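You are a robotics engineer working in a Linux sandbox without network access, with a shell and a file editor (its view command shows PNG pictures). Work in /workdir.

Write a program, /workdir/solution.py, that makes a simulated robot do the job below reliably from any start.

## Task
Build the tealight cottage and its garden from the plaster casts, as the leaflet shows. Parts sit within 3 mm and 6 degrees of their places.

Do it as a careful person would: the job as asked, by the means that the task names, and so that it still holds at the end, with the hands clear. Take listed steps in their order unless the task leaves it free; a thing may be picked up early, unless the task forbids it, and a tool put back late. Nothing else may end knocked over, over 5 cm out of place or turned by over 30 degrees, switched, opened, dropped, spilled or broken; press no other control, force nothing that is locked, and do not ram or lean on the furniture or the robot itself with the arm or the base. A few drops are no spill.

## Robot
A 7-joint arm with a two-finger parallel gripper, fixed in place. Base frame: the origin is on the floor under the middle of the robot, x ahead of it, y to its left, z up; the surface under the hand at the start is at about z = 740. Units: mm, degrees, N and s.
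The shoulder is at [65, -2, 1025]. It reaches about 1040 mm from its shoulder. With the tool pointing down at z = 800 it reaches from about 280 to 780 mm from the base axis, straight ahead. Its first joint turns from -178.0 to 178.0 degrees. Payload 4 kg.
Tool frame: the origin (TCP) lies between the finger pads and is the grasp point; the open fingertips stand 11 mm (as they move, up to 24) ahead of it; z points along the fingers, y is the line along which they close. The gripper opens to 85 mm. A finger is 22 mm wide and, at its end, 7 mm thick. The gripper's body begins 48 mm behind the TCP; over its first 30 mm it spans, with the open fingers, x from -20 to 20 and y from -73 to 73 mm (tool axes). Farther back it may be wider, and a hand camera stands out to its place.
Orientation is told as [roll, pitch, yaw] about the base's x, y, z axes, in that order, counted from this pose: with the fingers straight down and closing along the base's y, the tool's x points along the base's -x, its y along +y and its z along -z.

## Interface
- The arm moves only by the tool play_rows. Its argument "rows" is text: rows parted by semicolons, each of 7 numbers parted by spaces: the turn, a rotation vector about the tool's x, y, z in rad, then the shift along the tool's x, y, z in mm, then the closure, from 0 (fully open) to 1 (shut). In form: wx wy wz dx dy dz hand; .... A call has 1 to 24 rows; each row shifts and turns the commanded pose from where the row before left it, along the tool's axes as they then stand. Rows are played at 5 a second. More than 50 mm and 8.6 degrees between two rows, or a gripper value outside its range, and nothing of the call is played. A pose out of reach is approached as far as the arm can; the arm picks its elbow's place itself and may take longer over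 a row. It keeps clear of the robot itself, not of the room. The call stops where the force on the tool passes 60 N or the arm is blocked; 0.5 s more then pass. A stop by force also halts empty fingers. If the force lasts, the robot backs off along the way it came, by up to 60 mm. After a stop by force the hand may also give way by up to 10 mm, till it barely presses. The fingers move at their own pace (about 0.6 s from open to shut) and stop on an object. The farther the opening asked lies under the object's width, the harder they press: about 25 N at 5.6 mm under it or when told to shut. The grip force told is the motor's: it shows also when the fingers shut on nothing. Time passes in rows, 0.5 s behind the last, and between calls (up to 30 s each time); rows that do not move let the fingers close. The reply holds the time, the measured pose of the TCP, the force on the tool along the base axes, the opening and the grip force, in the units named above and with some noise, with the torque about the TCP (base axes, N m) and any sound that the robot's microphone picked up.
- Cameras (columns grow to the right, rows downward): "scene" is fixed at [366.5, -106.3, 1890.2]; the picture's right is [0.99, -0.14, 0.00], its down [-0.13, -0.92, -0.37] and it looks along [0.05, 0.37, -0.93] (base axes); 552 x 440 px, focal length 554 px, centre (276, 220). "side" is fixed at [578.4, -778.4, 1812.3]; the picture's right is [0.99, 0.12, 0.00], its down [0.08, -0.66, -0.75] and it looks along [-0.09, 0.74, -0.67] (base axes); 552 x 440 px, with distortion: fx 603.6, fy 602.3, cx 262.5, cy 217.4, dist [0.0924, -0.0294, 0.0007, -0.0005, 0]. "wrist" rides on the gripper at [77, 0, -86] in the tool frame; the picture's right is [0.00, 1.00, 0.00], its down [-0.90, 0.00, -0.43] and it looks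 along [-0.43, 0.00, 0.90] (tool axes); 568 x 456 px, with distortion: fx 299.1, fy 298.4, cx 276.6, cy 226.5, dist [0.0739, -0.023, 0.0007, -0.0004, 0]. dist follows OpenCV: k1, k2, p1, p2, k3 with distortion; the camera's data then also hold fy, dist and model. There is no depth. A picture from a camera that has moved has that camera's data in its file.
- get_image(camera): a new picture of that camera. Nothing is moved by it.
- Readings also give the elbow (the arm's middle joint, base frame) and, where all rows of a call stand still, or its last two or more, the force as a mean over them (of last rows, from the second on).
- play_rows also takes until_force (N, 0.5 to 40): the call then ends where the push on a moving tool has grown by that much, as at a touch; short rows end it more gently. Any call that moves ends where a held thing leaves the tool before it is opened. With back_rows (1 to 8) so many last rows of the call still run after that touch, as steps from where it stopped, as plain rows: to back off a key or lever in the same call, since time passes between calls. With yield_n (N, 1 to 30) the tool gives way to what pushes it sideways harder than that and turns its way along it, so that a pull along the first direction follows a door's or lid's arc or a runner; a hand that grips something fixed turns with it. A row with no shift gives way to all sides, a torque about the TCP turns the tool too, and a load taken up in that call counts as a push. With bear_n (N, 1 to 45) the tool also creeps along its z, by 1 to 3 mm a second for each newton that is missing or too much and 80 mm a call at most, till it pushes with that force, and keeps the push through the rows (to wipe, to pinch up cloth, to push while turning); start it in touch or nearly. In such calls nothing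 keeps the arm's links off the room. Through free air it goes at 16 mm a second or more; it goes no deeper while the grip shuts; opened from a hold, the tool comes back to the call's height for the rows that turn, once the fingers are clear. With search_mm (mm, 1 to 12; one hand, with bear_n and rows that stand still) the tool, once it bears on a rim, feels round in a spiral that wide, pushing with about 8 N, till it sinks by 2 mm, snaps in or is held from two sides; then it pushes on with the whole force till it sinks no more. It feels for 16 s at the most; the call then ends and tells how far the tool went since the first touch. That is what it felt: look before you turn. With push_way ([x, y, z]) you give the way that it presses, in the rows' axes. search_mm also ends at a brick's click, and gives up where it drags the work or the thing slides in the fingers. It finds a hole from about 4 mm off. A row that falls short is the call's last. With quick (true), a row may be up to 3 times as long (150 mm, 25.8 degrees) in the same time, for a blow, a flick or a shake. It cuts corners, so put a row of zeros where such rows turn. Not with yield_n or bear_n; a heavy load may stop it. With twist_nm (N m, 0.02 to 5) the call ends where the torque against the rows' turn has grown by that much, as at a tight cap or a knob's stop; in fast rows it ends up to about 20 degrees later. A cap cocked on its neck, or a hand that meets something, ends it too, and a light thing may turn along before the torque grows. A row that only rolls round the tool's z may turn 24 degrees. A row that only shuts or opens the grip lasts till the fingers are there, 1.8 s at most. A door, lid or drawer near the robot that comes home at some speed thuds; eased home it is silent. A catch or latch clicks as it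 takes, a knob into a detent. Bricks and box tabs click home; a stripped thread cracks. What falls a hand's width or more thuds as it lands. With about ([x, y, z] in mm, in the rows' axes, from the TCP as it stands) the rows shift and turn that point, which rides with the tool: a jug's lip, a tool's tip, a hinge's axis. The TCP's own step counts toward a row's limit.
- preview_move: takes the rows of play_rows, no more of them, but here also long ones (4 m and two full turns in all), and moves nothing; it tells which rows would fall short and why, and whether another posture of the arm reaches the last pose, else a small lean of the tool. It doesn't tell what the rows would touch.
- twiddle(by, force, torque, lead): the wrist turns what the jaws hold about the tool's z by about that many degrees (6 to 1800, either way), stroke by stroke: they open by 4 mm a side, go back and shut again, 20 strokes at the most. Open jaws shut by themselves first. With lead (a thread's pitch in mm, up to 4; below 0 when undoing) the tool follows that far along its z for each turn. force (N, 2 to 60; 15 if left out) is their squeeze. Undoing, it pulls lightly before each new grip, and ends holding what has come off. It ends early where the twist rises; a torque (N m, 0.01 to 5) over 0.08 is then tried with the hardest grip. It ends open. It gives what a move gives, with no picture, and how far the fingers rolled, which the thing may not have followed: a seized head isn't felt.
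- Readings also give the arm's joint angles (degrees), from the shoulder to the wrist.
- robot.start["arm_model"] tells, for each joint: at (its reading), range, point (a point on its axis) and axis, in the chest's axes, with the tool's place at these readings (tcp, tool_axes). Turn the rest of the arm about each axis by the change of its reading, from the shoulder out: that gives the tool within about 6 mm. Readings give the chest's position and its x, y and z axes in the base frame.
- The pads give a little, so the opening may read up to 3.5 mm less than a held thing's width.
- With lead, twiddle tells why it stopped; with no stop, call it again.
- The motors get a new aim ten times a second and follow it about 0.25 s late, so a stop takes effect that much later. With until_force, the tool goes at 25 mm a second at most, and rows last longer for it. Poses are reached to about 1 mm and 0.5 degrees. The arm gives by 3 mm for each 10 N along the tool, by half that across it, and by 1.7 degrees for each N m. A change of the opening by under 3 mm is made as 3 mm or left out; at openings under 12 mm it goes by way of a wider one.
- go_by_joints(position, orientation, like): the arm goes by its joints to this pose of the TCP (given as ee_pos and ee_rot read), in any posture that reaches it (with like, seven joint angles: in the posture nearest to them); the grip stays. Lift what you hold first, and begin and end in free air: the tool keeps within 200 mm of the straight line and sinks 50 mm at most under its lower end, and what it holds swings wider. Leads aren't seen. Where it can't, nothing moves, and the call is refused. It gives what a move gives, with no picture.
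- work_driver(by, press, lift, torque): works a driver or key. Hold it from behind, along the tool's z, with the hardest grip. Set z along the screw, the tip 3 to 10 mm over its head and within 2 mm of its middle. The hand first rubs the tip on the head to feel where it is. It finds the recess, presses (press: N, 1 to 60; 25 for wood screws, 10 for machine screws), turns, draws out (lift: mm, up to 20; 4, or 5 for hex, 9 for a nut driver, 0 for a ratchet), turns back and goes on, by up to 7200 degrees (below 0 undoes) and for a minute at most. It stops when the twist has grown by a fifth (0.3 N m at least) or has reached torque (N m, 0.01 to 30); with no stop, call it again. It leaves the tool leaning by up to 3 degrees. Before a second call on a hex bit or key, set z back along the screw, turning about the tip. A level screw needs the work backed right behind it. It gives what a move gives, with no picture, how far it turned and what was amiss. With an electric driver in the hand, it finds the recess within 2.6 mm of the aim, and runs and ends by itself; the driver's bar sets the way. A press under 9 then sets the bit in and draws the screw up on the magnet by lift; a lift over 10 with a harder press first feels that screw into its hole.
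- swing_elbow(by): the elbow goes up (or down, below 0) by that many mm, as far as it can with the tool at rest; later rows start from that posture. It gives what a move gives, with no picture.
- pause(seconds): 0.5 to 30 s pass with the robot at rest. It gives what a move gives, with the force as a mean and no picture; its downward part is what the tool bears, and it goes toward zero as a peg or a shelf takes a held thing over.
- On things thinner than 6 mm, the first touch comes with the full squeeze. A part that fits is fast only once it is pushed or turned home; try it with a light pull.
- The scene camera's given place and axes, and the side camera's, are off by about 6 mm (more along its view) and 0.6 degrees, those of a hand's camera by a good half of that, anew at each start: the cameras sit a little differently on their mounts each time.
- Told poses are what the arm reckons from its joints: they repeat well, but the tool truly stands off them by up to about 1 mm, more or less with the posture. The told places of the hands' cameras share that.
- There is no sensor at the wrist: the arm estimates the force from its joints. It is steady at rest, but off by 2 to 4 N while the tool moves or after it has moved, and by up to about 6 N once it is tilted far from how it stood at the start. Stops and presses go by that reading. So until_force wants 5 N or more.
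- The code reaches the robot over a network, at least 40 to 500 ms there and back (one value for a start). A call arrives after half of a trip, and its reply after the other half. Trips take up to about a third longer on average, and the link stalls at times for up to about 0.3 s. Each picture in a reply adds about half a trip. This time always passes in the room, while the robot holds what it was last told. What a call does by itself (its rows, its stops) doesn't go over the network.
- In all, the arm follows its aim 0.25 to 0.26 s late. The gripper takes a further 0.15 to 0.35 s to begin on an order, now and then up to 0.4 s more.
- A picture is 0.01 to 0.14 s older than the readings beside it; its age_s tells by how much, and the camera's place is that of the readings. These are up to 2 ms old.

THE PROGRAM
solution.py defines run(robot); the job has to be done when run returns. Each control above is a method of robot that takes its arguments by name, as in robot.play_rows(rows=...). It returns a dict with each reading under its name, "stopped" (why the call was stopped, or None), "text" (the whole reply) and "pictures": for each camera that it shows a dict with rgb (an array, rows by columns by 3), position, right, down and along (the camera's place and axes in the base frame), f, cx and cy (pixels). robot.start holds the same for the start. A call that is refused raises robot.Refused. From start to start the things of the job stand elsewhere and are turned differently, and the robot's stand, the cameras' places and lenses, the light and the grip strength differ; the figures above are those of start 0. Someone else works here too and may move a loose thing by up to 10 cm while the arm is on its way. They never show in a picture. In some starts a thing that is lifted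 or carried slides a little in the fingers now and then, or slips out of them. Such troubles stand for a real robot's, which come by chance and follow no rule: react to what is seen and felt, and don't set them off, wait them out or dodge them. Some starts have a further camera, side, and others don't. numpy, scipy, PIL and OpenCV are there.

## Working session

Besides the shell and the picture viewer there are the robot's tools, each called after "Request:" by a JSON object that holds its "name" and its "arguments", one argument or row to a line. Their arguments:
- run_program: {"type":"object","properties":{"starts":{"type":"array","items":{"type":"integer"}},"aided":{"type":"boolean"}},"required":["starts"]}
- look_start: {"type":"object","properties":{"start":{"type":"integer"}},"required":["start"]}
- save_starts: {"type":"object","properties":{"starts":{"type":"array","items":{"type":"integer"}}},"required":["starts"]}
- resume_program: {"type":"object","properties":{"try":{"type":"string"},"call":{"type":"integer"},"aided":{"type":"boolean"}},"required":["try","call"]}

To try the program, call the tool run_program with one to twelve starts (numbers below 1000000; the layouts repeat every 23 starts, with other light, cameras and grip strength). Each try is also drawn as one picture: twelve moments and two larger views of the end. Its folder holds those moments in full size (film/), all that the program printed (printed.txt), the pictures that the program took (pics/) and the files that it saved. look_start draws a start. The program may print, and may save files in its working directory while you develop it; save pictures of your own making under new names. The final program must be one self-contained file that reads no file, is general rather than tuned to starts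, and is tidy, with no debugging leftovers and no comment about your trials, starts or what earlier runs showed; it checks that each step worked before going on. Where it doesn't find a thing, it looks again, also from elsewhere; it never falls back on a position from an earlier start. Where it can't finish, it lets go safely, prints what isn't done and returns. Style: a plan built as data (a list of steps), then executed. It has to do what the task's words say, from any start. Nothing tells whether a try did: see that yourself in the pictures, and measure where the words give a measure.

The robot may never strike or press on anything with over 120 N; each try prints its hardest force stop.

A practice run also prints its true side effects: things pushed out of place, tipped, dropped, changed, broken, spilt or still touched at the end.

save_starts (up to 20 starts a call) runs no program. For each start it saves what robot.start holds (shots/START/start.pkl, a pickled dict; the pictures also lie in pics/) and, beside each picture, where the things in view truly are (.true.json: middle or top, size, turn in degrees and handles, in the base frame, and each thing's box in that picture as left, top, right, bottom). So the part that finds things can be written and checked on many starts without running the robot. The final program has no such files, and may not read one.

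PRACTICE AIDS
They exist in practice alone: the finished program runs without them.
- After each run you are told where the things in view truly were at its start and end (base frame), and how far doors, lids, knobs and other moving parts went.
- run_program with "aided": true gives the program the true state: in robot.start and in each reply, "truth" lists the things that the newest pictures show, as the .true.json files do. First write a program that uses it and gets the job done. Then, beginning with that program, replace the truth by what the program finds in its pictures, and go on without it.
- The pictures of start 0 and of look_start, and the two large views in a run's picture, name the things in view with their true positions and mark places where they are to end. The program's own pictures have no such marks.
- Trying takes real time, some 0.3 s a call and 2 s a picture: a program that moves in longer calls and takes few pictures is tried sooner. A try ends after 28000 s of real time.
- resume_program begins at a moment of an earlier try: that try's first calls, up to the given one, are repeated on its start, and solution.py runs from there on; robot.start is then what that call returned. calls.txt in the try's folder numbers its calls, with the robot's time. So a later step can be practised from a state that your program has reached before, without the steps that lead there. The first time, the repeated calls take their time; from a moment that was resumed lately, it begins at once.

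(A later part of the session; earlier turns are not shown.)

```bash
cd /workdir && sed -n 770,818p dev/clean_047.py; echo ......; sed -n 1495,1512p dev/clean_047.py; echo ......; grep -n "def estimate" -A14 src/f_plan.py; sed -n 1,14p src/f_plan.py
```

```text
    def gauge_strength(self):
        """Shuts the empty jaws to learn how strong they are."""
        self.jaws(0)
        self.strength = self.squeeze
        self.jaws(WIDEST)

    def may_crush(self, width):
        """On the thinnest parts the jaws squeeze harder than on any others."""
        return width <= THINNEST and self.strength > STRONG_JAWS

    def touch(self, width, least, most):
        """Closes just onto a part, over again till the pads press as wanted; the jaws stop a little differently each time."""
        under = 0.3
        for _ in range(14):
            self.jaws(width + 3)
            self.jaws(width - under)
            if least < self.squeeze < most:
                return True
            under = min(under + 0.08, 0.7) if self.squeeze <= least else under - 0.15
        return False

    def grip(self, width):
        """Closes on a part. Strong jaws would crush plaster, so they touch it first and then tighten by steps.

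        A thin part gets their whole strength all the same, but hardly more if the touch was faint.
        The thinnest parts they hold by a touch alone.
        """
        if self.strength < WEAK_JAWS:
            return self.jaws(0)
        if self.strength < STRONG_JAWS or width > THIN:
            self.jaws(width - 0.4)
        elif not self.may_crush(width):
            self.touch(width, *FAINT_TOUCH)
        elif self.touch(width, LIGHT_HOLD, np.inf):
            return
        for under in (3.5, 6.6, width):
            if self.squeeze < FIRM_SQUEEZE:
                self.jaws(width - under)

    @property
    def carries(self):
        return self.squeeze > LIGHT_HOLD / 2 and self.opening > 2

    def holds(self, width):
        return self.carries and abs(self.opening + 1 - width) < 4

    def raise_elbow(self):
        """The elbow drifts sideways as the arm moves; this puts it back up."""
......
        T = self.poses[None] @ np.array([grasp.tool for grasp in options])[:, None]
        widths = np.array([int(grasp.width) for grasp in options])
        leaning = np.degrees(np.arccos(np.clip(-T[..., 2, 2], -1, 1)))
        free = leaning < STEEPEST
        for width in set(widths):
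            some, corners = free & (widths == width)[:, None], hand_shape(width).corners
            lowest = (T[some][:, 2, :3] @ corners[ConvexHull(corners).vertices].T).min(1) + T[some][:, 2, 3]
            free[some] = lowest > TABLE + LEAST_GAP
        T, costs = T[free], np.where(free, self.costs + (leaning / self.easy_lean) ** 2, np.inf)
        turning = np.linalg.norm(T[:, :3, :3] - self.arm.pose[:3, :3], axis=(1, 2))
        backed = T.copy()
        backed[:, :2, 3] -= APPROACH * T[:, :2, 2]
        slack = self.arm.posture([shift(*self.lift) @ T, backed]).slack.min(0)
        costs[free] += np.where(slack > 5, self.arm.strain(T) + np.minimum(turning / 2, 0.15), np.inf)
        return costs + [[CRUSH_COST * self.arm.may_crush(grasp.width)] for grasp in options]

    def choose(self, grasp, estimates, limit=np.inf):
        """The cheapest pose at which the hand has room with this grasp, and its cost."""
......
115:    def estimate(self, options):
116-        """Costs by reach, lean and turn alone, for each of some grasps (rows) and each of the poses (columns)."""
117-        T = self.poses[None] @ np.array([grasp.tool for grasp in options])[:, None]
118-        widths = np.array([int(grasp.width) for grasp in options])
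119-        leaning = np.degrees(np.arccos(np.clip(-T[..., 2, 2], -1, 1)))
120-        free = leaning < STEEPEST
121-        for width in set(widths):
122-            some, corners = free & (widths == width)[:, None], hand_shape(width).corners
123-            lowest = (T[some][:, 2, :3] @ corners[ConvexHull(corners).vertices].T).min(1) + T[some][:, 2, 3]
124-            free[some] = lowest > TABLE + LEAST_GAP
125-        T, costs = T[free], np.where(free, self.costs + (leaning / self.easy_lean) ** 2, np.inf)
126-        turning = np.linalg.norm(T[:, :3, :3] - self.arm.pose[:3, :3], axis=(1, 2))
127-        backed = T.copy()
128-        backed[:, :2, 3] -= APPROACH * T[:, :2, 2]
129-        slack = self.arm.posture([shift(*self.lift) @ T, backed]).slack.min(0)
# ---------------------------------------------------------------- choosing grasps and ways

LEAST_GAP, EASY_GAP, TRAVEL_GAP = 1.0, 6.0, 12.0
JAW_PLAY, APPROACH = 12, 70
STEEPEST = 62
PUSHES = (40.0, 80.0)
SURROUNDINGS = np.array([spin((0, 0, angle)) @ (35, 0, 0) for angle in range(0, 360, 45)])
TABLE_TOP = Thing(None, np.eye(4), Shape([box(4000, 4000, (0, TABLE))]))


def blocks(shape, T):
    return [(apply(T, s.points), s.planes[:, :3] @ T[:3, :3].T, s.ways @ T[:3, :3].T) for s in shape.material]
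```

```bash
cd /workdir && cat src/g_build.py
```

```text
# ---------------------------------------------------------------- building

SURVEY_HEIGHT = 1050.0
SURVEY_RINGS = [[(350, 30), (640, 20)], [(420, 23), (700, 17)], [(380, 26), (540, 22), (680, 19)]]
FARTHEST = 940.0
ATTEMPTS = 14
GATE = 1.5
TOUCH = 6.0
EASY_MOVE, HARDEST_MOVE, REGRASP_COST = 3.3, 9.3, 1.2


class Held(Thing):
    """A part in the hand. Its pose is in the tool's frame; `was` is the part as it stood before."""

    def __init__(self, was, grasp, T, taken_at):
        super().__init__(was.kind, T)
        self.was, self.grasp, self.first, self.taken_at = was, grasp, T, taken_at

    @property
    def steady(self):
        """Whether it has neither slid far nor swung between the pads."""
        contact = shift(*self.grasp.contact)
        moved = offset(contact, self.T @ inv(self.first) @ contact)
        return np.linalg.norm(moved[:3]) < 9 and abs(moved[4]) < 2.7


class Unsteady(Trouble):
    """The part is still in the hand, but has to be grasped anew."""


class Cramped(Trouble):
    """The hand has no room to grasp a part."""


class Lost(Trouble):
    """A thing is not where it was last seen."""

    def __init__(self, thing):
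        super().__init__(f"the {thing.kind.name} is not where it was", thing)


class Builder:
    """Keeps track of what stands where, and carries out the steps of the plan."""

    def __init__(self, robot):
        self.robot, self.arm = robot, Arm(robot)
        self.outline = table_outline(View(robot.start["pictures"]["scene"]))
        self.rings = itertools.cycle(SURVEY_RINGS)
        self.calibrated = False
        self.base = self.rack = self.table = None
        self.loose, self.clutter, self.mishaps = [], [], []
        self.built = {}
        self.held = None

    # What stands where. Built parts are kept in the base's frame and the held part in the tool's.

    def standing(self):
        return {step.name: Thing(step.kind, self.base.T @ T) for step, T in self.built.items()}

    def things(self, without=None):
        fixed = [thing for thing in (self.base, self.rack) if thing]
        return [t for t in fixed + list(self.standing().values()) + self.loose + self.clutter if t is not without]

    def room(self, without=None):
        return Room([TABLE_TOP] + self.things(without))

    def bodies(self, views, without=None):
        """What may hide edges in these pictures."""
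        carried = [(self.held.shape, views[-1].tool @ self.held.T)] if self.held and without is not self.held else []
        return carried + [t.body for t in self.things(without) if t.kind and not (without and np.allclose(t.T, without.T))]

    def undone(self):
        return [step for step in PLAN if step not in self.built]

    def missing(self):
        """The kinds of the parts that are still needed but have not been found."""
        return list((Counter(step.kind for step in self.undone()) - Counter(thing.kind for thing in self.loose)).elements())

    def riders(self):
        return [(hand_shape(int(self.arm.opening)), np.eye(4))] + ([self.held.body] if self.held else [])

    # Getting about and looking

    def travel(self, goal):
        if self.arm.twisted:
            self.rise()
        self.arm.move(route(self.arm, goal, self.riders(), self.room(), 0.6 if self.held else 1.0), rest=2)
        self.arm.raise_elbow()

    def rise(self):
        arm = self.arm
        arm.raise_elbow()
        stopped = arm.play(line(arm.pose, arm.within_reach(shift(z=SURVEY_HEIGHT - arm.pose[2, 3]) @ arm.pose)), rest=1)
        if stopped or arm.twisted:
            arm.unwind()

    def look_at(self, point, distance, earlier=()):
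        """Takes a picture of a point, from a direction unlike those of the earlier pictures."""
        arm, room, options = self.arm, self.room(), []
        azimuth, now = heading(point - arm.shoulder), arm.polar(arm.pose, arm.roll)[5]
        for side, tilt, twist in itertools.product((0, -20, 20), range(-60, 11, 10), range(-135, 136, 45)):
            T = arm.from_polar([azimuth, 0, 0, side, tilt, twist])
            sight = (T @ CAMERA_MOUNT)[:3, :3] @ unit([0, -0.1, 1])
            T = shift(*(point - distance * sight - (T @ CAMERA_MOUNT)[:3, 3])) @ T
            slant = np.degrees(np.arccos(-sight[2]))
            alike = sum(np.exp(-(np.linalg.norm(sight - unit(point - view.eye)) / 0.45) ** 2) for view in earlier)
            options.append((arm.strain(T) + ((slant - 20) / 18) ** 2 + 3 * alike + abs(side) / 60 + abs(twist - now) / 250, T))
        options = [T for cost, T in sorted(options, key=lambda option: option[0]) if np.isfinite(cost)]
        for height, T in itertools.product((60, 150), options):
            if not room.hides(T, [point + height * UP]) and clear_way([T], self.riders(), room, TRAVEL_GAP):
                self.travel(T)
                return arm.look()
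        if distance < 350:
            return self.look_at(point, distance + 50, earlier)
        raise Trouble("there is no place to look from")

    def look_round(self, point, distance, count):
        views = []
        for _ in range(count):
            views.append(self.look_at(point, distance, views))
        return views

    def sweep(self):
        """Pictures from above the whole table, taken along rings round the robot; other rings each time."""
        arm, views = self.arm, []
        self.rise()
        arm.jaws(WIDEST)
        for radius, step in next(self.rings):
            stops = [arm.from_polar([azimuth, radius, SURVEY_HEIGHT, 0, -25.5, 0]) for azimuth in range(96, -97, -step)]
            stops = [T for T in stops if cv2.pointPolygonTest(self.outline, (T @ CAMERA_MOUNT)[:2, 3].tolist(), True) > -90]
            if stops and np.linalg.norm((stops[-1] - arm.pose)[:3, 3]) < np.linalg.norm((stops[0] - arm.pose)[:3, 3]):
                stops.reverse()
            for T in stops:
                for _ in range(2):
                    if arm.twisted:
                        arm.unwind()
                    if not arm.play(arm.arc(arm.pose, T, arm.roll), rest=2):
                        break
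                arm.raise_elbow()
                views.append(arm.look())
        return views

    def survey(self):
        """Lists all that stands on the table, and looks again while something is missing."""
        for _ in range(3):
            try:
                views = self.sweep()
                self.table = table_tint(views)
                self.place_base(views)
                self.take_stock(views)
                return
            except Trouble as trouble:
                print(f"Looking again: {trouble}.")
        if not self.calibrated:
            raise Trouble("the base was not found")

    def place_base(self, views):
        """Finds the base. The first time, it also calibrates the hand camera on it."""
        if self.calibrated and self.base_shows([most_central(views, self.base.centre)]):
            return
        chart = Chart(views, self.table)
        found = chart.find([BASE])
        if not found:
            raise Trouble("the base was not found")
        guesses = [found[0].T, found[0].T @ BASE.twins[0]]
        self.base = Thing(BASE, max(guesses, key=lambda T: T[:3, 0] @ (self.base or found[0]).T[:3, 0]))
        self.rack, self.loose, self.clutter = None, [], chart.leaflet(self.arm.shoulder) + chart.clutter()
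        if self.calibrated:
            return self.pin_down(self.base, self.look_round(self.base.centre, 300, 3))
        azimuth, radius = self.arm.polar(self.base.T)[:2]
        near = []
        for twist in (-135, -45, 45, 135):
            self.travel(self.arm.from_polar([azimuth, min(radius, 640), TABLE + 130, 0, 0, twist]))
            near.append(self.arm.look())
        near.append(self.look_at(self.base.centre, 230, near))
        support, T, correction = calibrate(views, near, self.base.T)
        trace("calibrated", round(support, 2), offset(np.eye(4), correction).round(2))
        if support < 0.75:
            raise Lost(self.base)
        self.base.T, self.arm.correction, self.calibrated = T, correction, True
        for view in views:
            view.T = view.told @ correction

    def take_stock(self, views):
        """Finds the rack, the parts that are still needed, and the clutter. Walls always take a close look."""
        chart = Chart(views, self.table)
        for thing in [self.base, *self.standing().values()]:
            chart.explain(thing)
        leaflet = chart.leaflet(self.arm.shoulder)
        self.rack, self.loose = next(iter(chart.find([RACK])), None), []
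        self.clutter = leaflet + chart.clutter()
        if self.rack and set(self.missing()) & set(RACKED):
            close = self.look_round(self.rack.centre + 20 * UP, 270, 3)
            self.rack.T = locate(RACK, self.rack.T, close, [5, 5, 0, 0, 0, 4], reaches=(10, 6, 4, 2, 2)).T
            self.enlist(racked_parts(self.rack, close, self.missing()), chart)
        self.loose += chart.find([kind for kind in self.missing() if not kind.shutters], self.credible)
        self.clutter = leaflet + chart.clutter()
        if self.missing():
            self.find_strays(chart, leaflet)
            self.clutter = leaflet + chart.clutter()
        trace("stock", len(self.clutter), [(t.kind.name, *t.centre[:2].round(), round(lean(t.T))) for t in self.loose])
        if self.missing():
            raise Trouble("no " + ", ".join(kind.name for kind in self.missing()) + " in sight")

    def enlist(self, things, chart):
        """Notes loose parts. If there is a window wall too many, the one seen first is the door wall with its door hidden."""
        for thing in things:
            self.loose.append(thing)
            chart.explain(thing)
        walls = [thing for thing in self.loose if thing.kind is WINDOW_WALL]
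        if len(walls) > sum(step.kind is WINDOW_WALL for step in self.undone()):
            walls[0].kind = DOOR_WALL

    def credible(self, thing):
        """Whether a part that seems to stand somewhere is within reach, and has not misled before."""
        return self.arm.polar(thing.T)[1] < FARTHEST and all(np.linalg.norm(thing.centre - place) > 8 for place in self.mishaps)

    def find_strays(self, chart, leaflet):
        """Looks closely for missing parts, which may have fallen in any pose: in the place that is next to be
        filled, where things went wrong, and wherever the table is covered by something of their colour."""
        def apart(a, b):
            return np.linalg.norm((a - b)[:2])

        step, searched = self.undone()[0], []
        seat = Thing(step.kind, self.base.T @ step.place)
        if step.kind in self.missing() and self.sits(step, self.look_round(seat.centre, 230, 3), 0.6):
            self.built[step] = step.place
        patches = [place for place in chart.patches_like(self.missing()) if apart(place, self.arm.shoulder) < FARTHEST]
        patches.sort(key=lambda place: apart(place, (self.mishaps or [seat.centre])[-1]))
        for place in self.mishaps[-1:] + patches[:4] + self.mishaps[-2:-5:-1]:
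            if self.missing() and all(apart(place, other) > 50 for other in searched):
                searched.append(place)
                with contextlib.suppress(Trouble):
                    self.search(place, chart, leaflet)

    def search(self, place, chart, leaflet):
        views = self.look_round(np.r_[place[:2], TABLE + 20], 230, 4)
        for kind in self.missing():
            thing = find_fallen(kind, place, views, leaflet + [t for t in self.things() if t.kind], self.table, self.outline)
            if thing:
                self.enlist([thing], chart)

    def pin_down(self, thing, views):
        """Refines a loose part's pose. Returns whether that pose clearly beats those that look like it."""
        kind, others = thing.kind, self.bodies(views, thing)
        corners, sigmas = kind.shape.corners, [5, 5, *thing.leeway, 8]
        bottom = apply(thing.T, corners)[:, 2].min()
        guesses = [shift(z=bottom - apply(T, corners)[:, 2].min()) @ T for T in lookalikes(kind, thing.T)]
        step = np.degrees(3.5 / np.linalg.norm((apply(thing.T, corners) - thing.centre)[:, :2], axis=1).max())
        yaws = [0] if len(views) > 1 or kind.turns is ROUND and lean(thing.T) < 1 else step * np.arange(-2, 3)
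        for reaches in ((7, 4, 2.5, 2), (14, 10, 7, 4, 2.5, 2)):
            fits = [surest(locate(kind, about(thing.centre, yaw * UP) @ T, views, sigmas, others, reaches) for yaw in yaws)
                    for T in guesses]
            best = surest(fits)
            other = locate(kind, lengthwise(kind, best.T, views, others, 2 * reaches[0]), views, sigmas, others, (3, 2, 2))
            best = other if other.support > best.support + 0.08 else best
            trace("pin", kind.name, round(best.support, 2), np.round([f.evidence for f in fits]), offset(thing.T, best.T).round(1), show=(views[-1], kind.shape, best.T, others))
            if best.support > 0.6:
                thing.T = best.T
                return lead(fits) > 8 and best.support > 0.68
        raise Lost(thing)

    def examine(self, thing, views):
        """Pins a part down, with further pictures from elsewhere while it is unclear."""
        while len(views) < 4:
            with contextlib.suppress(Lost):
                if self.pin_down(thing, views):
                    return
            views.append(self.look_at(thing.centre, 200, views))
        self.pin_down(thing, views)

    # Choosing what to do

    def source(self, thing, room):
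        poses = [thing.T @ turn(z=angle) for angle in thing.kind.turns]
        return Station(self.arm, room, poses, 40 * UP, 45, (2, 4, 7, 10, 14, 18),
                       STILL if thing.kind in RACKED else thing.shape.centre, thing)

    def target(self, step, room):
        place = self.base.T @ step.place
        poses = [place @ turn(z=angle) for angle in step.kind.turns]
        return Station(self.arm, room, poses, (step.depth + 15) * place[:3, :3] @ step.way, 25, (1.5, 3, 4.5, 6, 8))

    def free_spot(self, thing, room):
        """A bare spot on the table within easy reach, as near to a thing as may be."""
        azimuth, options = self.arm.polar(thing.T)[0], []
        for turned, radius in itertools.product(range(-90, 91, 4), range(380, 641, 20)):
            spot = self.arm.from_polar([azimuth + turned, radius, TABLE, 0, 0, 0])[:3, 3]
            free = min([cv2.pointPolygonTest(self.outline, spot[:2].tolist(), True)]
                       + [-cv2.pointPolygonTest(foot, spot[:2].tolist(), True) for foot in room.feet])
            short = max(thing.shape.radius + 55 - free, 0)
            options.append((short / 10 + np.linalg.norm(spot - thing.centre) / 250 + abs(radius - 520) / 150, tuple(spot)))
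        return shift(*min(options)[1])

    def free_slots(self, kind):
        """The poses in which a part of this kind could stand in the rack."""
        slots = [self.rack.T @ slot for slot in SLOTS] if self.rack and kind in RACKED else []
        return [T @ turn(z=angle) for T in slots for angle in kind.turns
< truncated lines 299-404 >
...     if support > 0.38:
            held.T = slip @ held.T
            if held.steady and self.arm.holds(held.grasp.width):
                return inv(view.tool) @ T
        raise Unsteady("it has shifted in the fingers")

    def base_shows(self, views):
        """Whether the base shows where it was last seen; if so, its pose is brought up to date."""
        others, fits = self.bodies(views, self.base), []
        for x, y in lattice((0, -2, 2), (0, -2, 2)):
            fits.append(locate(BASE, self.base.T @ shift(x, y), views, [2, 2, 0.7, 0.15, 0.15, 1], others, (6, 3, 2, 2)))
            if fits[-1].support > 0.8:
                break
        support, T, _ = surest(fits)
        trace("base", round(support, 2), offset(self.base.T, T).round(2))
        if support > 0.5:
            self.base.T = T
        return support > 0.5

    def sight(self, step, turned):
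        """Looks at the held part and its place. Returns the tool's pose that seats it."""
        view = self.arm.look()
        hold = self.check_hold(view)
        if not self.base_shows([view]):
            raise Lost(self.base)
        place = self.base.T @ step.place
        if step.guides:
            tops, moves = [], []
            for name in step.guides:
                guide = self.standing()[name]
                T = locate(guide.kind, guide.T, [view], [0.4, 0.4, 0.1, 0.2, 0.2, 0.7], self.bodies([view], guide), (3, 2, 2)).T
                top = (0, 0, guide.shape.corners[:, 2].max() - 7)
                nominal = apply(self.base.T @ STEPS[name].place, top)
                tops.append(nominal)
                moves.append((apply(T, top) - nominal) * (1, 1, 0))
                trace("guide", name, 0, (moves[-1] @ self.base.T[:3, :3]).round(2), show=(view, guide.shape, T, self.bodies([view], guide)))
            between = tops[-1] - tops[0]
            yaw = wrap(heading(between + moves[-1] - moves[0]) - heading(between))
            place = shift(*np.mean(moves, axis=0)) @ pose(place[:3, 3], spin((0, 0, yaw)) @ place[:3, :3])
        return place @ turned @ inv(hold)

    def insert(self, step, move):
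        """Carries the held part to its place and lets it down into it."""
        arm, way = self.arm, (self.base.T @ step.place)[:3, :3] @ step.way
        turned = inv(self.base.T @ step.place) @ move.target
        self.travel(shift(*way * (step.depth + 15)) @ move.target @ inv(self.held.T))
        corners = step.kind.shape.corners
        low, high = corners[corners[:, 2] < 1].min(0), corners[corners[:, 2] < 1].max(0)
        outline = [(x, y, z) for z in (0, step.depth) for x in (low[0], high[0]) for y in (low[1], high[1])]
        tipped = np.tan(np.radians(lean(turned)))
        weights, drop = np.repeat([1, 0.15], 4), max(step.depth - 2 / max(tipped, 0.01), 0)
        near_enough = drop + np.clip(step.depth - 4.5, 1.5, 7)
        for attempt in range(4):
            for looks in range(6):
                seat, points = self.sight(step, turned), apply(self.held.T, outline)
                gate = shift(*way * (step.depth + GATE)) @ seat
                miss = (apply(arm.pose, points[:4]) - apply(gate, points[:4])).mean(0)
                trace("miss", (miss @ self.base.T[:3, :3]).round(2), offset(gate, arm.pose)[3:].round(2), "stray %.2f" % stray(arm.pose, gate, points, weights, way))
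                aim = arm.nearest(gate, points, weights, way)
                now, best = (stray(T, gate, points, weights, way) for T in (arm.pose, aim))
                if abs(miss @ way) < 1.1 and now < max(best + 0.06, 0.2 + 0.03 * looks):
                    break
                arm.move(line(arm.pose, shift(*way * 2) @ aim, 6) + [shift(*way) @ aim, aim], rest=2)
            start, left = arm.pose, (arm.pose[:3, 3] - seat[:3, 3]) @ way - max(drop, 0.4)
            depths = sorted({*np.arange(1, min(left, 5.5)), *np.arange(8, left - 6, 4),
                             *np.arange(left, max(left - 4.5, 5.5), -1), left})
            arm.play([shift(*-way * depth) @ start for depth in depths], rest=1, until_force=TOUCH)
            miss = (apply(arm.pose, points[:4]) - apply(seat, points[:4])).mean(0)
            trace("pressed", "-", arm.force, miss @ self.base.T[:3, :3], "depth", step.depth)
            if attempt and miss @ way > max(near_enough, step.depth - 4):
                arm.play([], rest=2, bear_n=TOUCH, search_mm=2, push_way=(-way @ arm.pose[:3, :3]).tolist())
                miss = (apply(arm.pose, points[:4]) - apply(seat, points[:4])).mean(0)
                trace("felt", "-", arm.force, miss @ self.base.T[:3, :3], "depth", step.depth)
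            if miss @ way < near_enough:
                return
            arm.move(line(arm.pose, shift(*way * (step.depth + GATE + 2 - miss @ way)) @ arm.pose, 6), rest=2)
        raise Trouble("it does not go in")

    def set_down(self, target):
        """Stands the held part on the table or in a slot of the rack."""
        arm, kind = self.arm, self.held.kind
        self.travel(shift(z=28) @ target @ inv(self.held.T))
        with contextlib.suppress(Unsteady):
            self.check_hold(arm.look())
        for aside in (0, 1, -1, 0) if kind in RACKED else (0,):
            tool = target @ shift(y=aside) @ inv(self.held.T)
            arm.move(line(arm.pose, shift(z=26) @ tool, 6))
            arm.play([shift(z=z) @ tool for z in np.r_[24:4:-2, 4:-2.5:-0.7]], rest=1, until_force=TOUCH)
            trace("down", (arm.pose - tool)[:3, 3], arm.force)
            if arm.pose[2, 3] < tool[2, 3] + 7:
                break
        self.let_go()
        return Thing(kind, target)

    def put_back(self):
        """Sets the held part down where it was taken, or else wherever the hand has room."""
        arm, held, room = self.arm, self.held, self.room()
        kind, part = held.kind, Thing(held.kind, arm.pose @ held.T)
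        grasp = Grasp(kind, inv(held.T), held.grasp.width, held.grasp.contact)

        def suiting(poses):
            return Station(arm, room, poses, 40 * UP, 45).suit(grasp)[1] if poses else None

        origin = held.taken_at @ held.first
        if not self.base.underlies(held.was.centre) and suiting([origin]) is not None:
            self.set_down(origin)
            return held.was
        spot = self.free_spot(part, room)
        poses = [spot @ turn(z=yaw) @ rest for rest in kind.rests for yaw in range(0, 360, 30)]
        suited = (T for T in map(suiting, (self.free_slots(kind), poses[:12], poses)) if T is not None)
        return self.set_down(next(suited, spot @ kind.shape.grounded(part.T)))

    def let_go(self):
        """Opens the hand and draws it back."""
        arm = self.arm
        thing = Thing(self.held.kind, arm.pose @ self.held.T)
        arm.jaws(self.held.grasp.opening)
        self.held = None
        arm.move(line(arm.pose, self.hover(thing, arm.pose, APPROACH), 15), rest=2)

    def sits(self, step, views, least_support=0.45):
        """Whether a part shows in its place. If it shows beside it or turned wrongly, it counts as loose again."""
        place = Thing(step.kind, self.base.T @ step.place)
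        others = self.bodies(views, place)
        while True:
            fits = [locate(step.kind, T, views, [1.5, 1.5, 1.5, 1.5, 1.5, 2], others, (5, 3, 2, 2))
                    for T in lookalikes(step.kind, place.T)]
            if len(views) > 2 or surest(fits).support > 0.55 and lead(fits) > (6 if surest(fits) is fits[0] else 12):
                break
            views = views + [self.look_at(place.centre, 200, views)]
        support, T, _ = surest(fits)
        miss = offset(place.T, T)
        trace("verify", step.name, round(support, 2), miss.round(2), np.round([f.evidence for f in fits]), show=(views[-1], place.shape, T, others))
        if support > least_support and np.linalg.norm(miss[:3]) < 2.5 and np.linalg.norm(miss[3:]) < 5:
            return True
        if support > 0.6:
            self.loose.append(Thing(step.kind, T))
        return False

    def pick(self, step):
        """The loose part that is easiest to use for a step. One that lies on the base comes first,
        and one that has given trouble last."""
        def effort(thing):
            troubles = sum(np.linalg.norm(thing.centre - place) < 15 for place in self.mishaps)
            return self.next_move(thing, step)[0] + HARDEST_MOVE * (troubles - self.base.underlies(thing.centre))

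        parts = [thing for thing in self.loose if thing.kind is step.kind]
        return min(parts, key=effort) if len(parts) > 1 else parts[0]

    def make_room(self, thing, step):
        """Helps a part that no grasp suits: stands a neighbour that is in the way elsewhere, turns the
        part over, or else pushes it, or one that lies against it, toward open space."""
        later = {later.kind: later for later in self.undone()[1:]}
        neighbours = sorted(self.loose, key=lambda other: np.linalg.norm(other.centre - thing.centre))[1:4]
        for other in neighbours:
            self.loose.remove(other)
            in_the_way = other.kind in later and self.next_move(thing, step)[1]
            self.loose.append(other)
            if in_the_way and self.next_move(other, later[other.kind])[1]:
                trace("ROOM", other.kind.name)
                return self.set_down(self.take(other, partial(self.next_move, step=later[other.kind]))[0].target)
        if self.tumble(thing)[1]:
            trace("TUMBLE")
            return self.set_down(self.take(thing, self.tumble)[0].target)
        for other in [thing] + [other for other in neighbours if Room([other]).gap(*thing.body) < 3]:
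            stroke = best_push(self.arm, other, self.room(other), self.outline)
            if stroke:
                return self.push(other, *stroke)

    def push(self, thing, start, end):
        arm = self.arm
        trace("PUSH", start[:3, 3].round(), end[:3, 3].round())
        arm.jaws(0)
        self.travel(self.hover(thing, start))
        arm.move(line(arm.pose, start, 5), until_force=TOUCH)
        arm.play(line(start, end, 4), rest=1, until_force=TOUCH)
        arm.move(line(arm.pose, self.hover(thing, arm.pose), 10))

    def carry_out(self, step):
        for _ in range(9):
            try:
                move, final = self.take(self.pick(step), partial(self.next_move, step=step))
                if not final:
                    self.loose.append(self.set_down(move.target))
                    continue
                self.insert(step, move)
            except Unsteady as trouble:
                print(f"{step.name}: {trouble}.")
                trace("UNSTEADY")
                self.loose.append(self.put_back())
                continue
            except Cramped as trouble:
                self.make_room(trouble.thing, step)
                raise
            self.let_go()
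            views, known = [self.arm.look()], len(self.loose)
            if not self.base_shows(views):
                raise Lost(self.base)
            if self.sits(step, views):
                self.built[step] = step.place
                return
            if len(self.loose) == known:
                break
        raise Trouble("it does not sit in its place")

    def free_hand(self):
        """Sets down whatever the hand still holds, and leaves it open."""
        arm = self.arm
        arm.play([], rest=3)
        if self.held and arm.carries:
            arm.play(line(arm.pose, shift(z=30) @ arm.pose, 10))
            with contextlib.suppress(Trouble):
                self.put_back()
        if self.held and arm.carries:
            arm.play(line(arm.pose, shift(z=TABLE - arm.pose[2, 3]) @ arm.pose, 5), until_force=TOUCH)
        self.held = None
        arm.jaws(min(arm.opening + JAW_PLAY, WIDEST))

    def see_through(self, step):
        """Carries out a step; after a mishap it takes stock anew and tries again."""
        for attempt in range(ATTEMPTS):
            try:
                if attempt:
                    self.free_hand()
                    self.survey()
                if step in self.built:
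                    return
                if any(thing.kind is step.kind for thing in self.loose):
                    return self.carry_out(step)
                if attempt:
                    break
            except (Trouble, self.robot.Refused) as trouble:
                print(f"{step.name}: {trouble}.")
                thing = getattr(trouble, "thing", None)
                self.mishaps.append(thing.centre if thing else self.arm.pose[:3, 3])
                trace("TROUBLE", trouble)
        raise Trouble(f"the {step.name} could not be set")

    def inspect(self):
        """Looks the cottage over. Returns the steps whose parts show to be out of place, and counts them as undone.

        The outermost parts tell of those that they cover and rest on.
        """
        views = self.look_round(self.base.centre + 50 * UP, 280, 4)
        if not self.base_shows(views):
            self.survey()
            views = self.look_round(self.base.centre + 50 * UP, 280, 4)
        faulty = []
        for step, thing in zip(list(self.built), self.standing().values()):
            shown = sum(view.edges_of(*thing.body, self.bodies([view], thing))[3].sum() for view in views)
            trace("shown", step.name, round(shown))
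            if step.kind in OUTERMOST and shown > 40 and not self.sits(step, views):
                faulty.append(step)
                self.mishaps.append(thing.centre + 20 * UP)
        for step in faulty:
            del self.built[step]
        return faulty

    def retire(self):
        """Frees the hand and lifts it clear of the work."""
        for action in (self.free_hand, self.rise):
            with contextlib.suppress(Trouble, self.robot.Refused):
                action()


def most_central(views, point):
    return min(views, key=lambda view: np.linalg.norm(view.project(point) - view.size * (0.5, 0.4)))


def surest(sightings):
    return max(sightings, key=lambda sighting: sighting.evidence)


def lead(sightings):
    """By how much evidence the surest sighting beats the next."""
    return -np.diff(sorted([-np.inf] + [sighting.evidence for sighting in sightings], reverse=True))[0]


def likest(kind, T, other):
    """Of the poses in which a part looks the same, the one nearest to another pose."""
    return min((T @ turn(z=angle) for angle in kind.turns), key=lambda same: np.linalg.norm(offset(same, other)[3:]))


def run(robot):
    builder = Builder(robot)
    try:
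        builder.arm.gauge_strength()
        builder.survey()
        for step in PLAN:
            builder.see_through(step)
        for step in builder.inspect():
            builder.see_through(step)
    except (Trouble, robot.Refused) as trouble:
        print(f"Stopping: {trouble}.")
    builder.retire()
    undone = [step.name for step in builder.undone()]
    print("Not done: " + ", ".join(undone) + "." if undone else "The cottage and its garden are built.")
```

```bash
cd /workdir && sed -n 296,408p src/g_build.py
```

```text
        """The poses in which a part of this kind could stand in the rack."""
        slots = [self.rack.T @ slot for slot in SLOTS] if self.rack and kind in RACKED else []
        return [T @ turn(z=angle) for T in slots for angle in kind.turns
                if all(np.linalg.norm((thing.centre - T[:3, 3])[:2]) > 25 for thing in self.loose)]

    def next_move(self, thing, step):
        """A move straight to the part's place if its step is due, or else one to a spot where it can be grasped better.

        A fallen part that can't be stood upright in one move is first brought into another of its rests.
        """
        kind, room = thing.kind, self.room(thing)
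        source, target = self.source(thing, room), self.target(step, room)
        direct = best_move(kind, source, target, HARDEST_MOVE) if step is self.undone()[0] else None
        best = (direct.cost if direct else 2 * HARDEST_MOVE, direct, True)
        if best[0] < EASY_MOVE:
            return best
        spot, stops = self.free_spot(thing, room), []
        for rest in (*kind.rests, kind.shape.lying(thing.T)):
            for yaw in range(0, 360, 360 if kind.turns is ROUND and lean(rest) < 1 else 45):
                bench = self.source(Thing(kind, spot @ turn(z=yaw) @ rest), room)
                onward = best_move(kind, bench, target, min(best[0] - REGRASP_COST, HARDEST_MOVE))
                first = onward and best_move(kind, source, bench, min(best[0] - REGRASP_COST - onward.cost, HARDEST_MOVE))
                stops += list(bench.poses) if onward else []
                if first:
                    best = (first.cost + onward.cost + REGRASP_COST, first, False)
            if best[1] or not stops:
                break
            target = Station(self.arm, room, stops, 40 * UP, 45)
        return best

    def tumble(self, thing):
        """A move that turns a fallen part as far toward upright as the hand can, for it to topple from there."""
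        kind, room = thing.kind, self.room(thing)
        source, spot = self.source(thing, room), self.free_spot(thing, room)
        for angle, height in itertools.product(range(20, int(lean(thing.T)) - 30, 12), (0, 4, 8)):
            poses = [spot @ flat(0, 0, height, yaw) @ kind.shape.grounded(turn(*angle * axis))
                     for yaw in range(0, 360, 45) for axis in np.vstack([np.eye(3)[:2], -np.eye(3)[:2]])]
            poses = [T for T in poses if kind.shape.overhang(T) > 2 + height / 2]
            move = poses and best_move(kind, source, Station(self.arm, room, poses, 40 * UP, 45), HARDEST_MOVE)
            if move:
                return move.cost, move, False
        return np.inf, None, False

    # Taking and setting

    def hover(self, thing, tool, farthest=120):
        """The tool drawn back from a grasp till it is above the part."""
        rise = thing.top + 12 - apply(tool, hand_shape(40).corners)[:, 2].min()
        return self.arm.within_reach(tool @ shift(z=-np.clip(rise / -tool[2, 2], 35, farthest)))

    def take(self, thing, choose):
        """Looks closely at a part, grasps and lifts it. Returns the move that was chosen for it, and whether it is final."""
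        arm, views = self.arm, []
        for _ in range(6):
            _, move, final = choose(thing)
            if not move:
                raise Cramped("no grasp suits it", thing)
            above = self.hover(thing, move.source @ move.grasp.tool)
            if views and np.linalg.norm(offset(arm.pose, above)) < 14:
                break
            if abs(arm.opening - move.grasp.opening) > 3:
                arm.jaws(move.grasp.opening)
            self.travel(above)
            views.append(arm.look())
            self.examine(thing, views)
        else:
            raise Lost(thing)
        grasp, tool = move.grasp, move.source @ move.grasp.tool
        thing.T = likest(thing.kind, thing.T, move.source)
        trace("grasp", final, round(move.cost, 1), grasp.width, "lean", round(180 - lean(tool)), round(180 - lean(move.target @ grasp.tool)), "tips", round(lean(move.source)), round(lean(move.target)))
        if abs(arm.opening - grasp.opening) > 3:
            arm.jaws(grasp.opening)
        arm.move(line(arm.pose, self.hover(thing, tool)), rest=0)
        close = self.hover(thing, tool, APPROACH)
        arm.move(line(arm.pose, close, 5) + line(close, tool, 5), until_force=TOUCH + 3)
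        if np.linalg.norm(offset(tool, arm.pose)[:3]) > 0.8:
            arm.move([arm.nearest(tool, [grasp.contact], [1], tool[:3, 2])])
        views.append(arm.look())
        support, T, _ = locate(thing.kind, thing.T, views[-1:], [1, 1, *thing.leeway, 1], self.bodies(views, thing), (4, 2.5, 2))
        trace("between", round(support, 2), offset(thing.T, T).round(2), offset(tool, arm.pose).round(2), show=(views[-1], thing.shape, T, ()))
        if support < 0.4:
            raise Lost(thing)
        inside = inv(arm.pose) @ T
        arm.grip(grasp.width)
        trace("opening", arm.opening, arm.squeeze, arm.force)
        if not arm.holds(grasp.width):
            raise Trouble("the fingers did not close on it as expected", thing)
        slip = offset(np.eye(4), inside @ grasp.tool) * (1, 0, 1, 0, 1, 0)
        self.loose.remove(thing)
        self.held = Held(thing, grasp, nudge(slip) @ inv(grasp.tool), arm.pose)
        arm.move(line(arm.pose, shift(z=30) @ arm.pose, 10), rest=2)
        self.check_hold(arm.look())
        return move, final

    def check_hold(self, view):
        """Measures how the part sits between the fingers, and returns its pose in the tool's frame."""
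        held, others, readings = self.held, self.bodies([view], self.held), []
        if not self.arm.carries:
            raise Trouble("the part has slipped out of the fingers")
        downs = [0] + [np.degrees(np.arctan2(-T[2, 0], -T[2, 2])) for T in (held.taken_at, view.tool)]
        for doubt, (merit, slip) in zip((0, 0.14, 0.27), slips(view, held.shape, held.T, held.grasp.contact, downs, others)):
            support, T, _ = locate(held.kind, view.tool @ slip @ held.T, [view], [0.3, 0.3, 0.2, 0.3, 0.2, 0.3], others,
                                   (4, 2.5, 2, 2), view.tool @ shift(*held.grasp.contact))
            readings.append((merit + support - doubt, support, slip, T))
            if readings[-1][0] > 1.1:
                break
        _, support, slip, T = max(readings, key=lambda reading: reading[0])
        trace("hold" if np.allclose(slip, np.eye(4)) else "hold SLID", round(support, 2), np.round([r[0] for r in readings], 2), offset(np.eye(4), slip)[::2].round(1), offset(view.tool @ slip @ held.T, T), show=(view, held.shape, T, others))
        if support > 0.38:
            held.T = slip @ held.T
            if held.steady and self.arm.holds(held.grasp.width):
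                return inv(view.tool) @ T
        raise Unsteady("it has shifted in the fingers")
```

```bash
cd /workdir && cat dev/off.py; cat dev/ed.py; cat dev/gr.py; cat dev/x29.py; cat dev/build.py
```

```text
import pickle,numpy as np,sys,glob,time,os
exec('\n'.join(open(f).read() for f in sorted(glob.glob('/workdir/src/*.py'))))
np.set_printoptions(precision=2,suppress=True,linewidth=200,legacy='1.25')
PARTS = [TEALIGHT, POST, GABLE, RIDGE, SLAB, POT, FIR] + RACKED
KINDS={k.name:k for k in PARTS+[BASE,RACK]}
def unpack(p): return p and (Thing(KINDS[p[0]],p[1]) if p[0] else Thing(None,p[1],Shape([Solid(p[2])])))
class Run:
    def __init__(s,r):
        s.d=r if os.path.isdir(r) else glob.glob('/workdir/runs/%s*'%r)[0]
        s.log,s.K=pickle.load(open(s.d+'/log.pkl','rb'));s.shows,s.corr=pickle.load(open(s.d+'/shows.pkl','rb'))
        s.saves=pickle.load(open(s.d+'/saves.pkl','rb'))
        s.tools=[l[2]@inv(CAMERA_MOUNT) for l in s.log]
    def view(s,i):
        _,rgb,told,op=s.log[i]
        p=dict(s.K,rgb=cv2.imdecode(rgb,1),position=told[:3,3],right=told[:3,0],down=told[:3,1],along=told[:3,2])
        v=View(p,s.corr);v.tool=s.tools[i];v.opening=op;v.screens=[(finger_screen(int(round(op))),v.tool)];return v
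    def sweeps(s):
        hi=[abs(T[2,3]-1050)<3 and abs(180-lean(T)-25.5)<2 for T in s.tools];out=[]
        for k,g in itertools.groupby(range(len(hi)),lambda i:hi[i]):
            g=list(g)
            if k and len(g)>4: out.append(g)
        return out
    def builder(s,name):
        S=s.saves[name];b=Builder.__new__(Builder)
        start=pickle.load(open('/workdir/shots/0/start.pkl','rb'))
        b.arm=Arm(type('R',(),dict(start=start)))
        b.base,b.rack=unpack(S['base']),unpack(S['rack']);b.loose=[unpack(p) for p in S['loose']];b.clutter=[unpack(p) for p in S['clutter']]
        b.built={STEPS[n]:T for n,T in S['built'].items()};b.table=S['table'];b.outline=S['outline'];b.held=b.grasp=None;b.mishaps=S.get("mishaps",[])
        return b
def tile(ims,n,f='/workdir/view/a.png'):
    rows=[]
    for i in range(0,len(ims),n):
        q=ims[i:i+n];h=max(x.shape[0] for x in q);rows.append(np.hstack([cv2.copyMakeBorder(x,0,h-x.shape[0],0,2,0) for x in q]))
    w=max(x.shape[1] for x in rows)
    cv2.imwrite(f,np.vstack([cv2.copyMakeBorder(x,0,2,0,w-x.shape[1],0) for x in rows]))
def chart_im(ch,things=()):
    im=np.zeros(ch.bare.shape+(3,),'uint8');im[(np.array(ch.layers)>0).any(0)]=(90,90,90);im[ch.bare]=(120,70,30)
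    for th in things:
        for s in th.shape.material: cv2.polylines(im,[cv2.convexHull(ch.cells(apply(th.T,s.points)).round().astype('int32'))],True,(0,255,255) if th.kind else (0,0,255))
    x,y,w,h=cv2.boundingRect(ch.top);return im[y:y+h,x:x+w][::-1]
import glob
def _f(f): return glob.glob('/workdir/src/'+f.replace('.py','')+'*.py')[0]
def sub(f,a,b):
    f=_f(f);s=open(f).read();assert s.count(a)==1,(f,s.count(a),a[:60]);open(f,'w').write(s.replace(a,b))
def cut(f,a,z,b):
    f=_f(f);s=open(f).read();i=s.index(a);j=s.index(z,i+1);open(f,'w').write(s[:i]+b+s[j:])
import pickle,sys,glob
for d in sorted(glob.glob('/workdir/runs/%s*'%sys.argv[1])):
    C=pickle.load(open(d+'/calls.pkl','rb'));out=[];last=None
    for i,(n,k,r) in enumerate(C[:-1]):
        if n!='play_rows': continue
        o=round(85*(1-float(k['rows'].split()[-1])),1)
        if last is not None and o<last and 0.1<o<7 and 'opening' in C[i+1][2]: out.append('%.1f:%.1f'%(o,C[i+1][2]['finger_force']))
        if last is not None and o>14>last: out.append('|')
        last=o
    print(d.split('/')[-1],' '.join(out).replace('| | ','| ').replace('| | ','| '))
import re,glob,collections,numpy as np
D=collections.defaultdict(list);V=collections.defaultdict(list);F=collections.defaultdict(list)
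for f in sorted(glob.glob('/workdir/runs/0[345][0-9]_*/trace.txt')):
    r=f.split('/')[3]
    if r[:3] in('052',) and 0: continue
    step=None;last=None;final=False
    for l in open(f):
        m=re.match(r'STEP (.*) @',l)
        if m: step=m[1].split()[-1]
        if l.startswith('shown'): final=True
        if l.startswith(('pressed','felt')):
            a=re.findall(r'\[([^\]]*)\]',l);last=float(a[1].split()[2])
        m=re.search(r'verify (.*?) ([\d.]+) \[([^\]]*)\]',l)
        if m and last is not None:
            D[step].append((last,r));V[step].append((float(m[2]),r));last=None
        elif m and final: F[m[1].split()[-1]].append((float(m[2]),r))
for k in D:
    a=np.array([x[0] for x in D[k]]);v=np.array([x[0] for x in V[k]])
    print(k,len(a),'short',np.histogram(a,[-9,0.8,1.2,1.6,2,2.5,3,4,99])[0],'support',np.percentile(v,[0,2,10,50]).round(2),sorted(D[k])[-3:])
for k in F: print('final',k,len(F[k]),sorted(F[k])[:6],np.percentile([x[0] for x in F[k]],[10,50]))
# build.py [debug|file] [stop=STEP] [from=RUN:NAME[:survey]]
import glob,sys,pickle,base64
fs=sorted(glob.glob('/workdir/src/*.py'))
txt='\n\n'.join(open(f).read().rstrip()+'\n' for f in fs)
opt=dict(a.split('=') for a in sys.argv[2:])
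res=None
if 'from' in opt:
    r,n,*m=opt['from'].split(':');d=glob.glob('/workdir/runs/%s*'%r)[0]
    S=pickle.load(open(d+'/saves.pkl','rb'))[n];S['mode']=m[0] if m else 'trouble' if n[0]=='T' else 'step'
    res=base64.b64encode(pickle.dumps(S)).decode();print(d.split('/')[-1],'call',S['calls'])
if len(sys.argv)>1: txt=txt.replace('.join(undone)','.join(undone[:2])')
if len(sys.argv)>1: txt+='\n\nRESUME=%r\nSTOP=%r\nOPT=%r\n'%(res,opt.get('stop'),{k:eval(v) for k,v in opt.items() if k.isupper()})+open('/workdir/dev/t_debug.py' if sys.argv[1]=='debug' else sys.argv[1]).read()
if len(sys.argv)==1:
    import re
    txt=txt.replace('\n\ndef trace(*words, show=None):\n    pass\n','')
    txt=re.sub(r'^ *trace\(.*\n','',txt,flags=re.M);compile(txt,'solution.py','exec');assert 'trace' not in txt
open('/workdir/solution.py','w').write(txt)
```

```bash
cd /workdir && python3 dev/gr.py 052 | cut -c1-700; echo; python3 dev/gr.py 047 | cut -c1-600; ls runs | tail -60 | tr '\n' ' '
```

```text
052_start1 | 6.5:1.9 6.5:3.8 | 6.5:5.4 | 6.5:4.7 | 6.5:4.2 | |
052_start109 | 6.5:1.2 6.5:3.6 6.5:4.0 | 6.5:5.4 | 6.5:4.6 | 6.5:5.5 | 6.5:4.7 | 6.5:1.2 6.5:3.7 | 6.5:4.0 |
052_start110 | 6.5:0.0 6.5:2.2 6.5:4.0 | 6.5:4.5 | 6.5:4.6 | 6.5:3.9 | 5.7:1.6 5.6:0.2 5.6:0.0 5.5:0.0 5.5:4.0 | 5.7:0.2 5.6:0.0 5.6:0.1 5.5:4.7 | 5.7:0.0 5.6:2.3 5.6:0.2 5.5:0.0 5.5:0.0 5.4:1.4 5.4:0.1 5.4:0.0 5.3:0.2 | 5.7:1.2 5.6:0.1 5.6:0.1 5.5:0.0 5.5:4.7 | 5.7:3.8 |
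052_start116 | 6.5:0.2 6.5:3.1 6.5:4.1 | 6.5:0.1 6.5:0.0 6.5:2.9 6.4:3.9 | 6.5:4.5 | 6.5:3.9 | |
052_start13 | 6.5:0.2 6.5:3.0 6.5:4.2 | 6.5:4.5 | 6.5:4.1 | 6.5:4.6 | 5.6:2.2 5.5:0.2 5.5:0.1 5.4:1.8 5.4:0.0 5.4:0.0 5.3:6.0 | 5.7:2.2 5.6:0.4 5.6:0.1 5.5:0.1 5.5:3.5 5.4:0.0 5.4:0.0 5.4:0.1 5.3:5.2 |
052_start22 | 6.5:1.1 6.5:3.4 6.5:4.2 | 6.5:4.8 | 6.5:4.5 | 6.5:4.3 | 5.7:1.5 5.6:0.0 5.6:0.0 5.5:0.1 5.5:3.5 5.4:0.7 5.4:0.0 5.4:0.0 5.3:5.0 |
052_start27 | 6.5:0.6 6.5:3.3 6.5:3.9 | 6.5:5.0 | 6.5:3.9 | 6.5:0.1 6.5:0.2 6.5:2.4 6.4:4.0 | 5.7:2.3 5.6:1.1 5.6:3.7 | 5.7:0.2 5.6:0.1 5.6:0.1 5.5:5.2 |
052_start34 | 6.5:0.9 6.5:3.2 6.5:3.9 | 6.5:5.0 | 6.5:4.0 | 6.5:3.9 | |
052_start43 | 6.5:0.1 6.5:2.4 6.5:3.7 | 6.5:5.0 | 6.5:4.5 | 6.5:3.9 | |
052_start46 | 6.5:0.3 6.5:2.8 6.5:3.5 6.4:4.3 | 6.5:0.0 6.5:0.1 6.5:2.9 6.4:3.6 6.4:4.1 | 6.5:4.1 | 6.5:3.9 | |
052_start49 | 6.5:0.3 6.5:2.9 6.5:5.0 | 6.5:0.0 6.5:0.0 6.5:2.6 6.4:4.6 | 6.5:4.9 | 6.5:4.5 | 5.6:0.0 5.5:3.1 5.5:0.5 5.4:0.1 5.4:0.0 5.4:0.0 5.3:4.7 | 5.7:1.2 5.6:0.7 5.6:0.0 5.5:0.1 5.5:0.0 5.4:4.0 | 5.7:0.0 5.6:0.0 5.6:0.0 5.5:6.0 |
052_start9 | 6.5:0.1 6.5:2.4 6.5:4.5 | 6.5:5.1 | 6.5:5.5 | 6.5:4.0 | 5.7:2.8 5.6:0.0 5.6:0.0 5.5:0.0 5.5:3.8 | 5.7:0.9 5.6:0.1 5.6:0.0 5.5:2.6 5.5:0.4 5.4:0.1 5.4:0.1 5.4:5.2 |

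047_start1 | 6.5:0.1 6.5:1.0 3.3:35.2 | 6.5:2.8 6.7:0.2 6.6:2.5 6.8:3.3 6.9:0.0 6.8:0.0 6.8:0.1 6.7:2.0 6.8:3.0 3.3:36.0 | 6.5:2.6 6.7:3.1 6.9:4.4 3.3:35.7 | 6.5:0.5 3.3:34.2 | | |
047_start109 | 6.5:0.9 3.3:18.9 | 6.5:1.0 3.3:34.7 | 6.5:1.8 6.7:2.4 6.9:0.0 6.8:0.0 6.7:0.1 6.6:1.8 6.8:0.1 6.7:0.1 6.6:0.4 6.5:1.6 3.3:37.6 | 6.5:2.1 6.7:2.8 6.9:0.0 6.8:0.1 6.7:2.6 6.8:3.6 6.9:1.6 3.3:17.9 | | |
047_start22 | 6.5:2.5 6.7:1.7 3.3:37.4 | 6.5:1.1 3.3:34.1 | 6.5:0.0 6.5:0.8 3.3:22.8 | 6.5:0.6 3.3:33.2 | 6.5:0.2 6.5:1.5 3.3:33.1 | | |
047_start49 | 6.5:2.9 6.7:4.0 6.9:0.0 6.8:0.1 6.7:2.3 6.8:3.7 6.9:3.4 3.3:35.8 | 6.5:3.6 6.7:0.0 6.6:2.6 6.8:2.4 6.9:2.3 6.9:0.0 6.8:0.1 6.7:0.1 6.6:0.0 3.3:21.8 | 6.5:1.6 3.3:21.2 |
047_start5 | 6.5:0.9 3.3:16.6 | 6.5:0.1 3.3:17.3 | 6.5:0.1 3.3:17.9 | 6.5:0.1 3.3:23.9 | | |
047_start57 | 6.5:0.5 3.3:17.5 | 6.5:0.5 3.3:17.1 | 6.5:0.2 3.3:27.1 | 6.5:0.6 3.3:19.0 | | |
035_start112 035_start113 035_start114 035_start115 036_start109 036_start113 036_start115 036_start116 036_start117 036_start118 037_start48 037_start49 037_start50 037_start51 037_start52 037_start53 037_start54 037_start55 037_start56 037_start57 037_start58 037_start59 038_start48 038_start49 038_start57 039_start48 040_start48 041_start57 042_start48 043_start49 044_start49 045_start1 045_start109 045_start22 045_start3 045_start49 045_start5 046_start22 047_start1 047_start109 047_start22 047_start49 047_start5 047_start57 048_start49 049_start57 050_start57 051_start109 052_start1 052_start109 052_start110 052_start116 052_start13 052_start22 052_start27 052_start34 052_start43 052_start46 052_start49 052_start9 
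```

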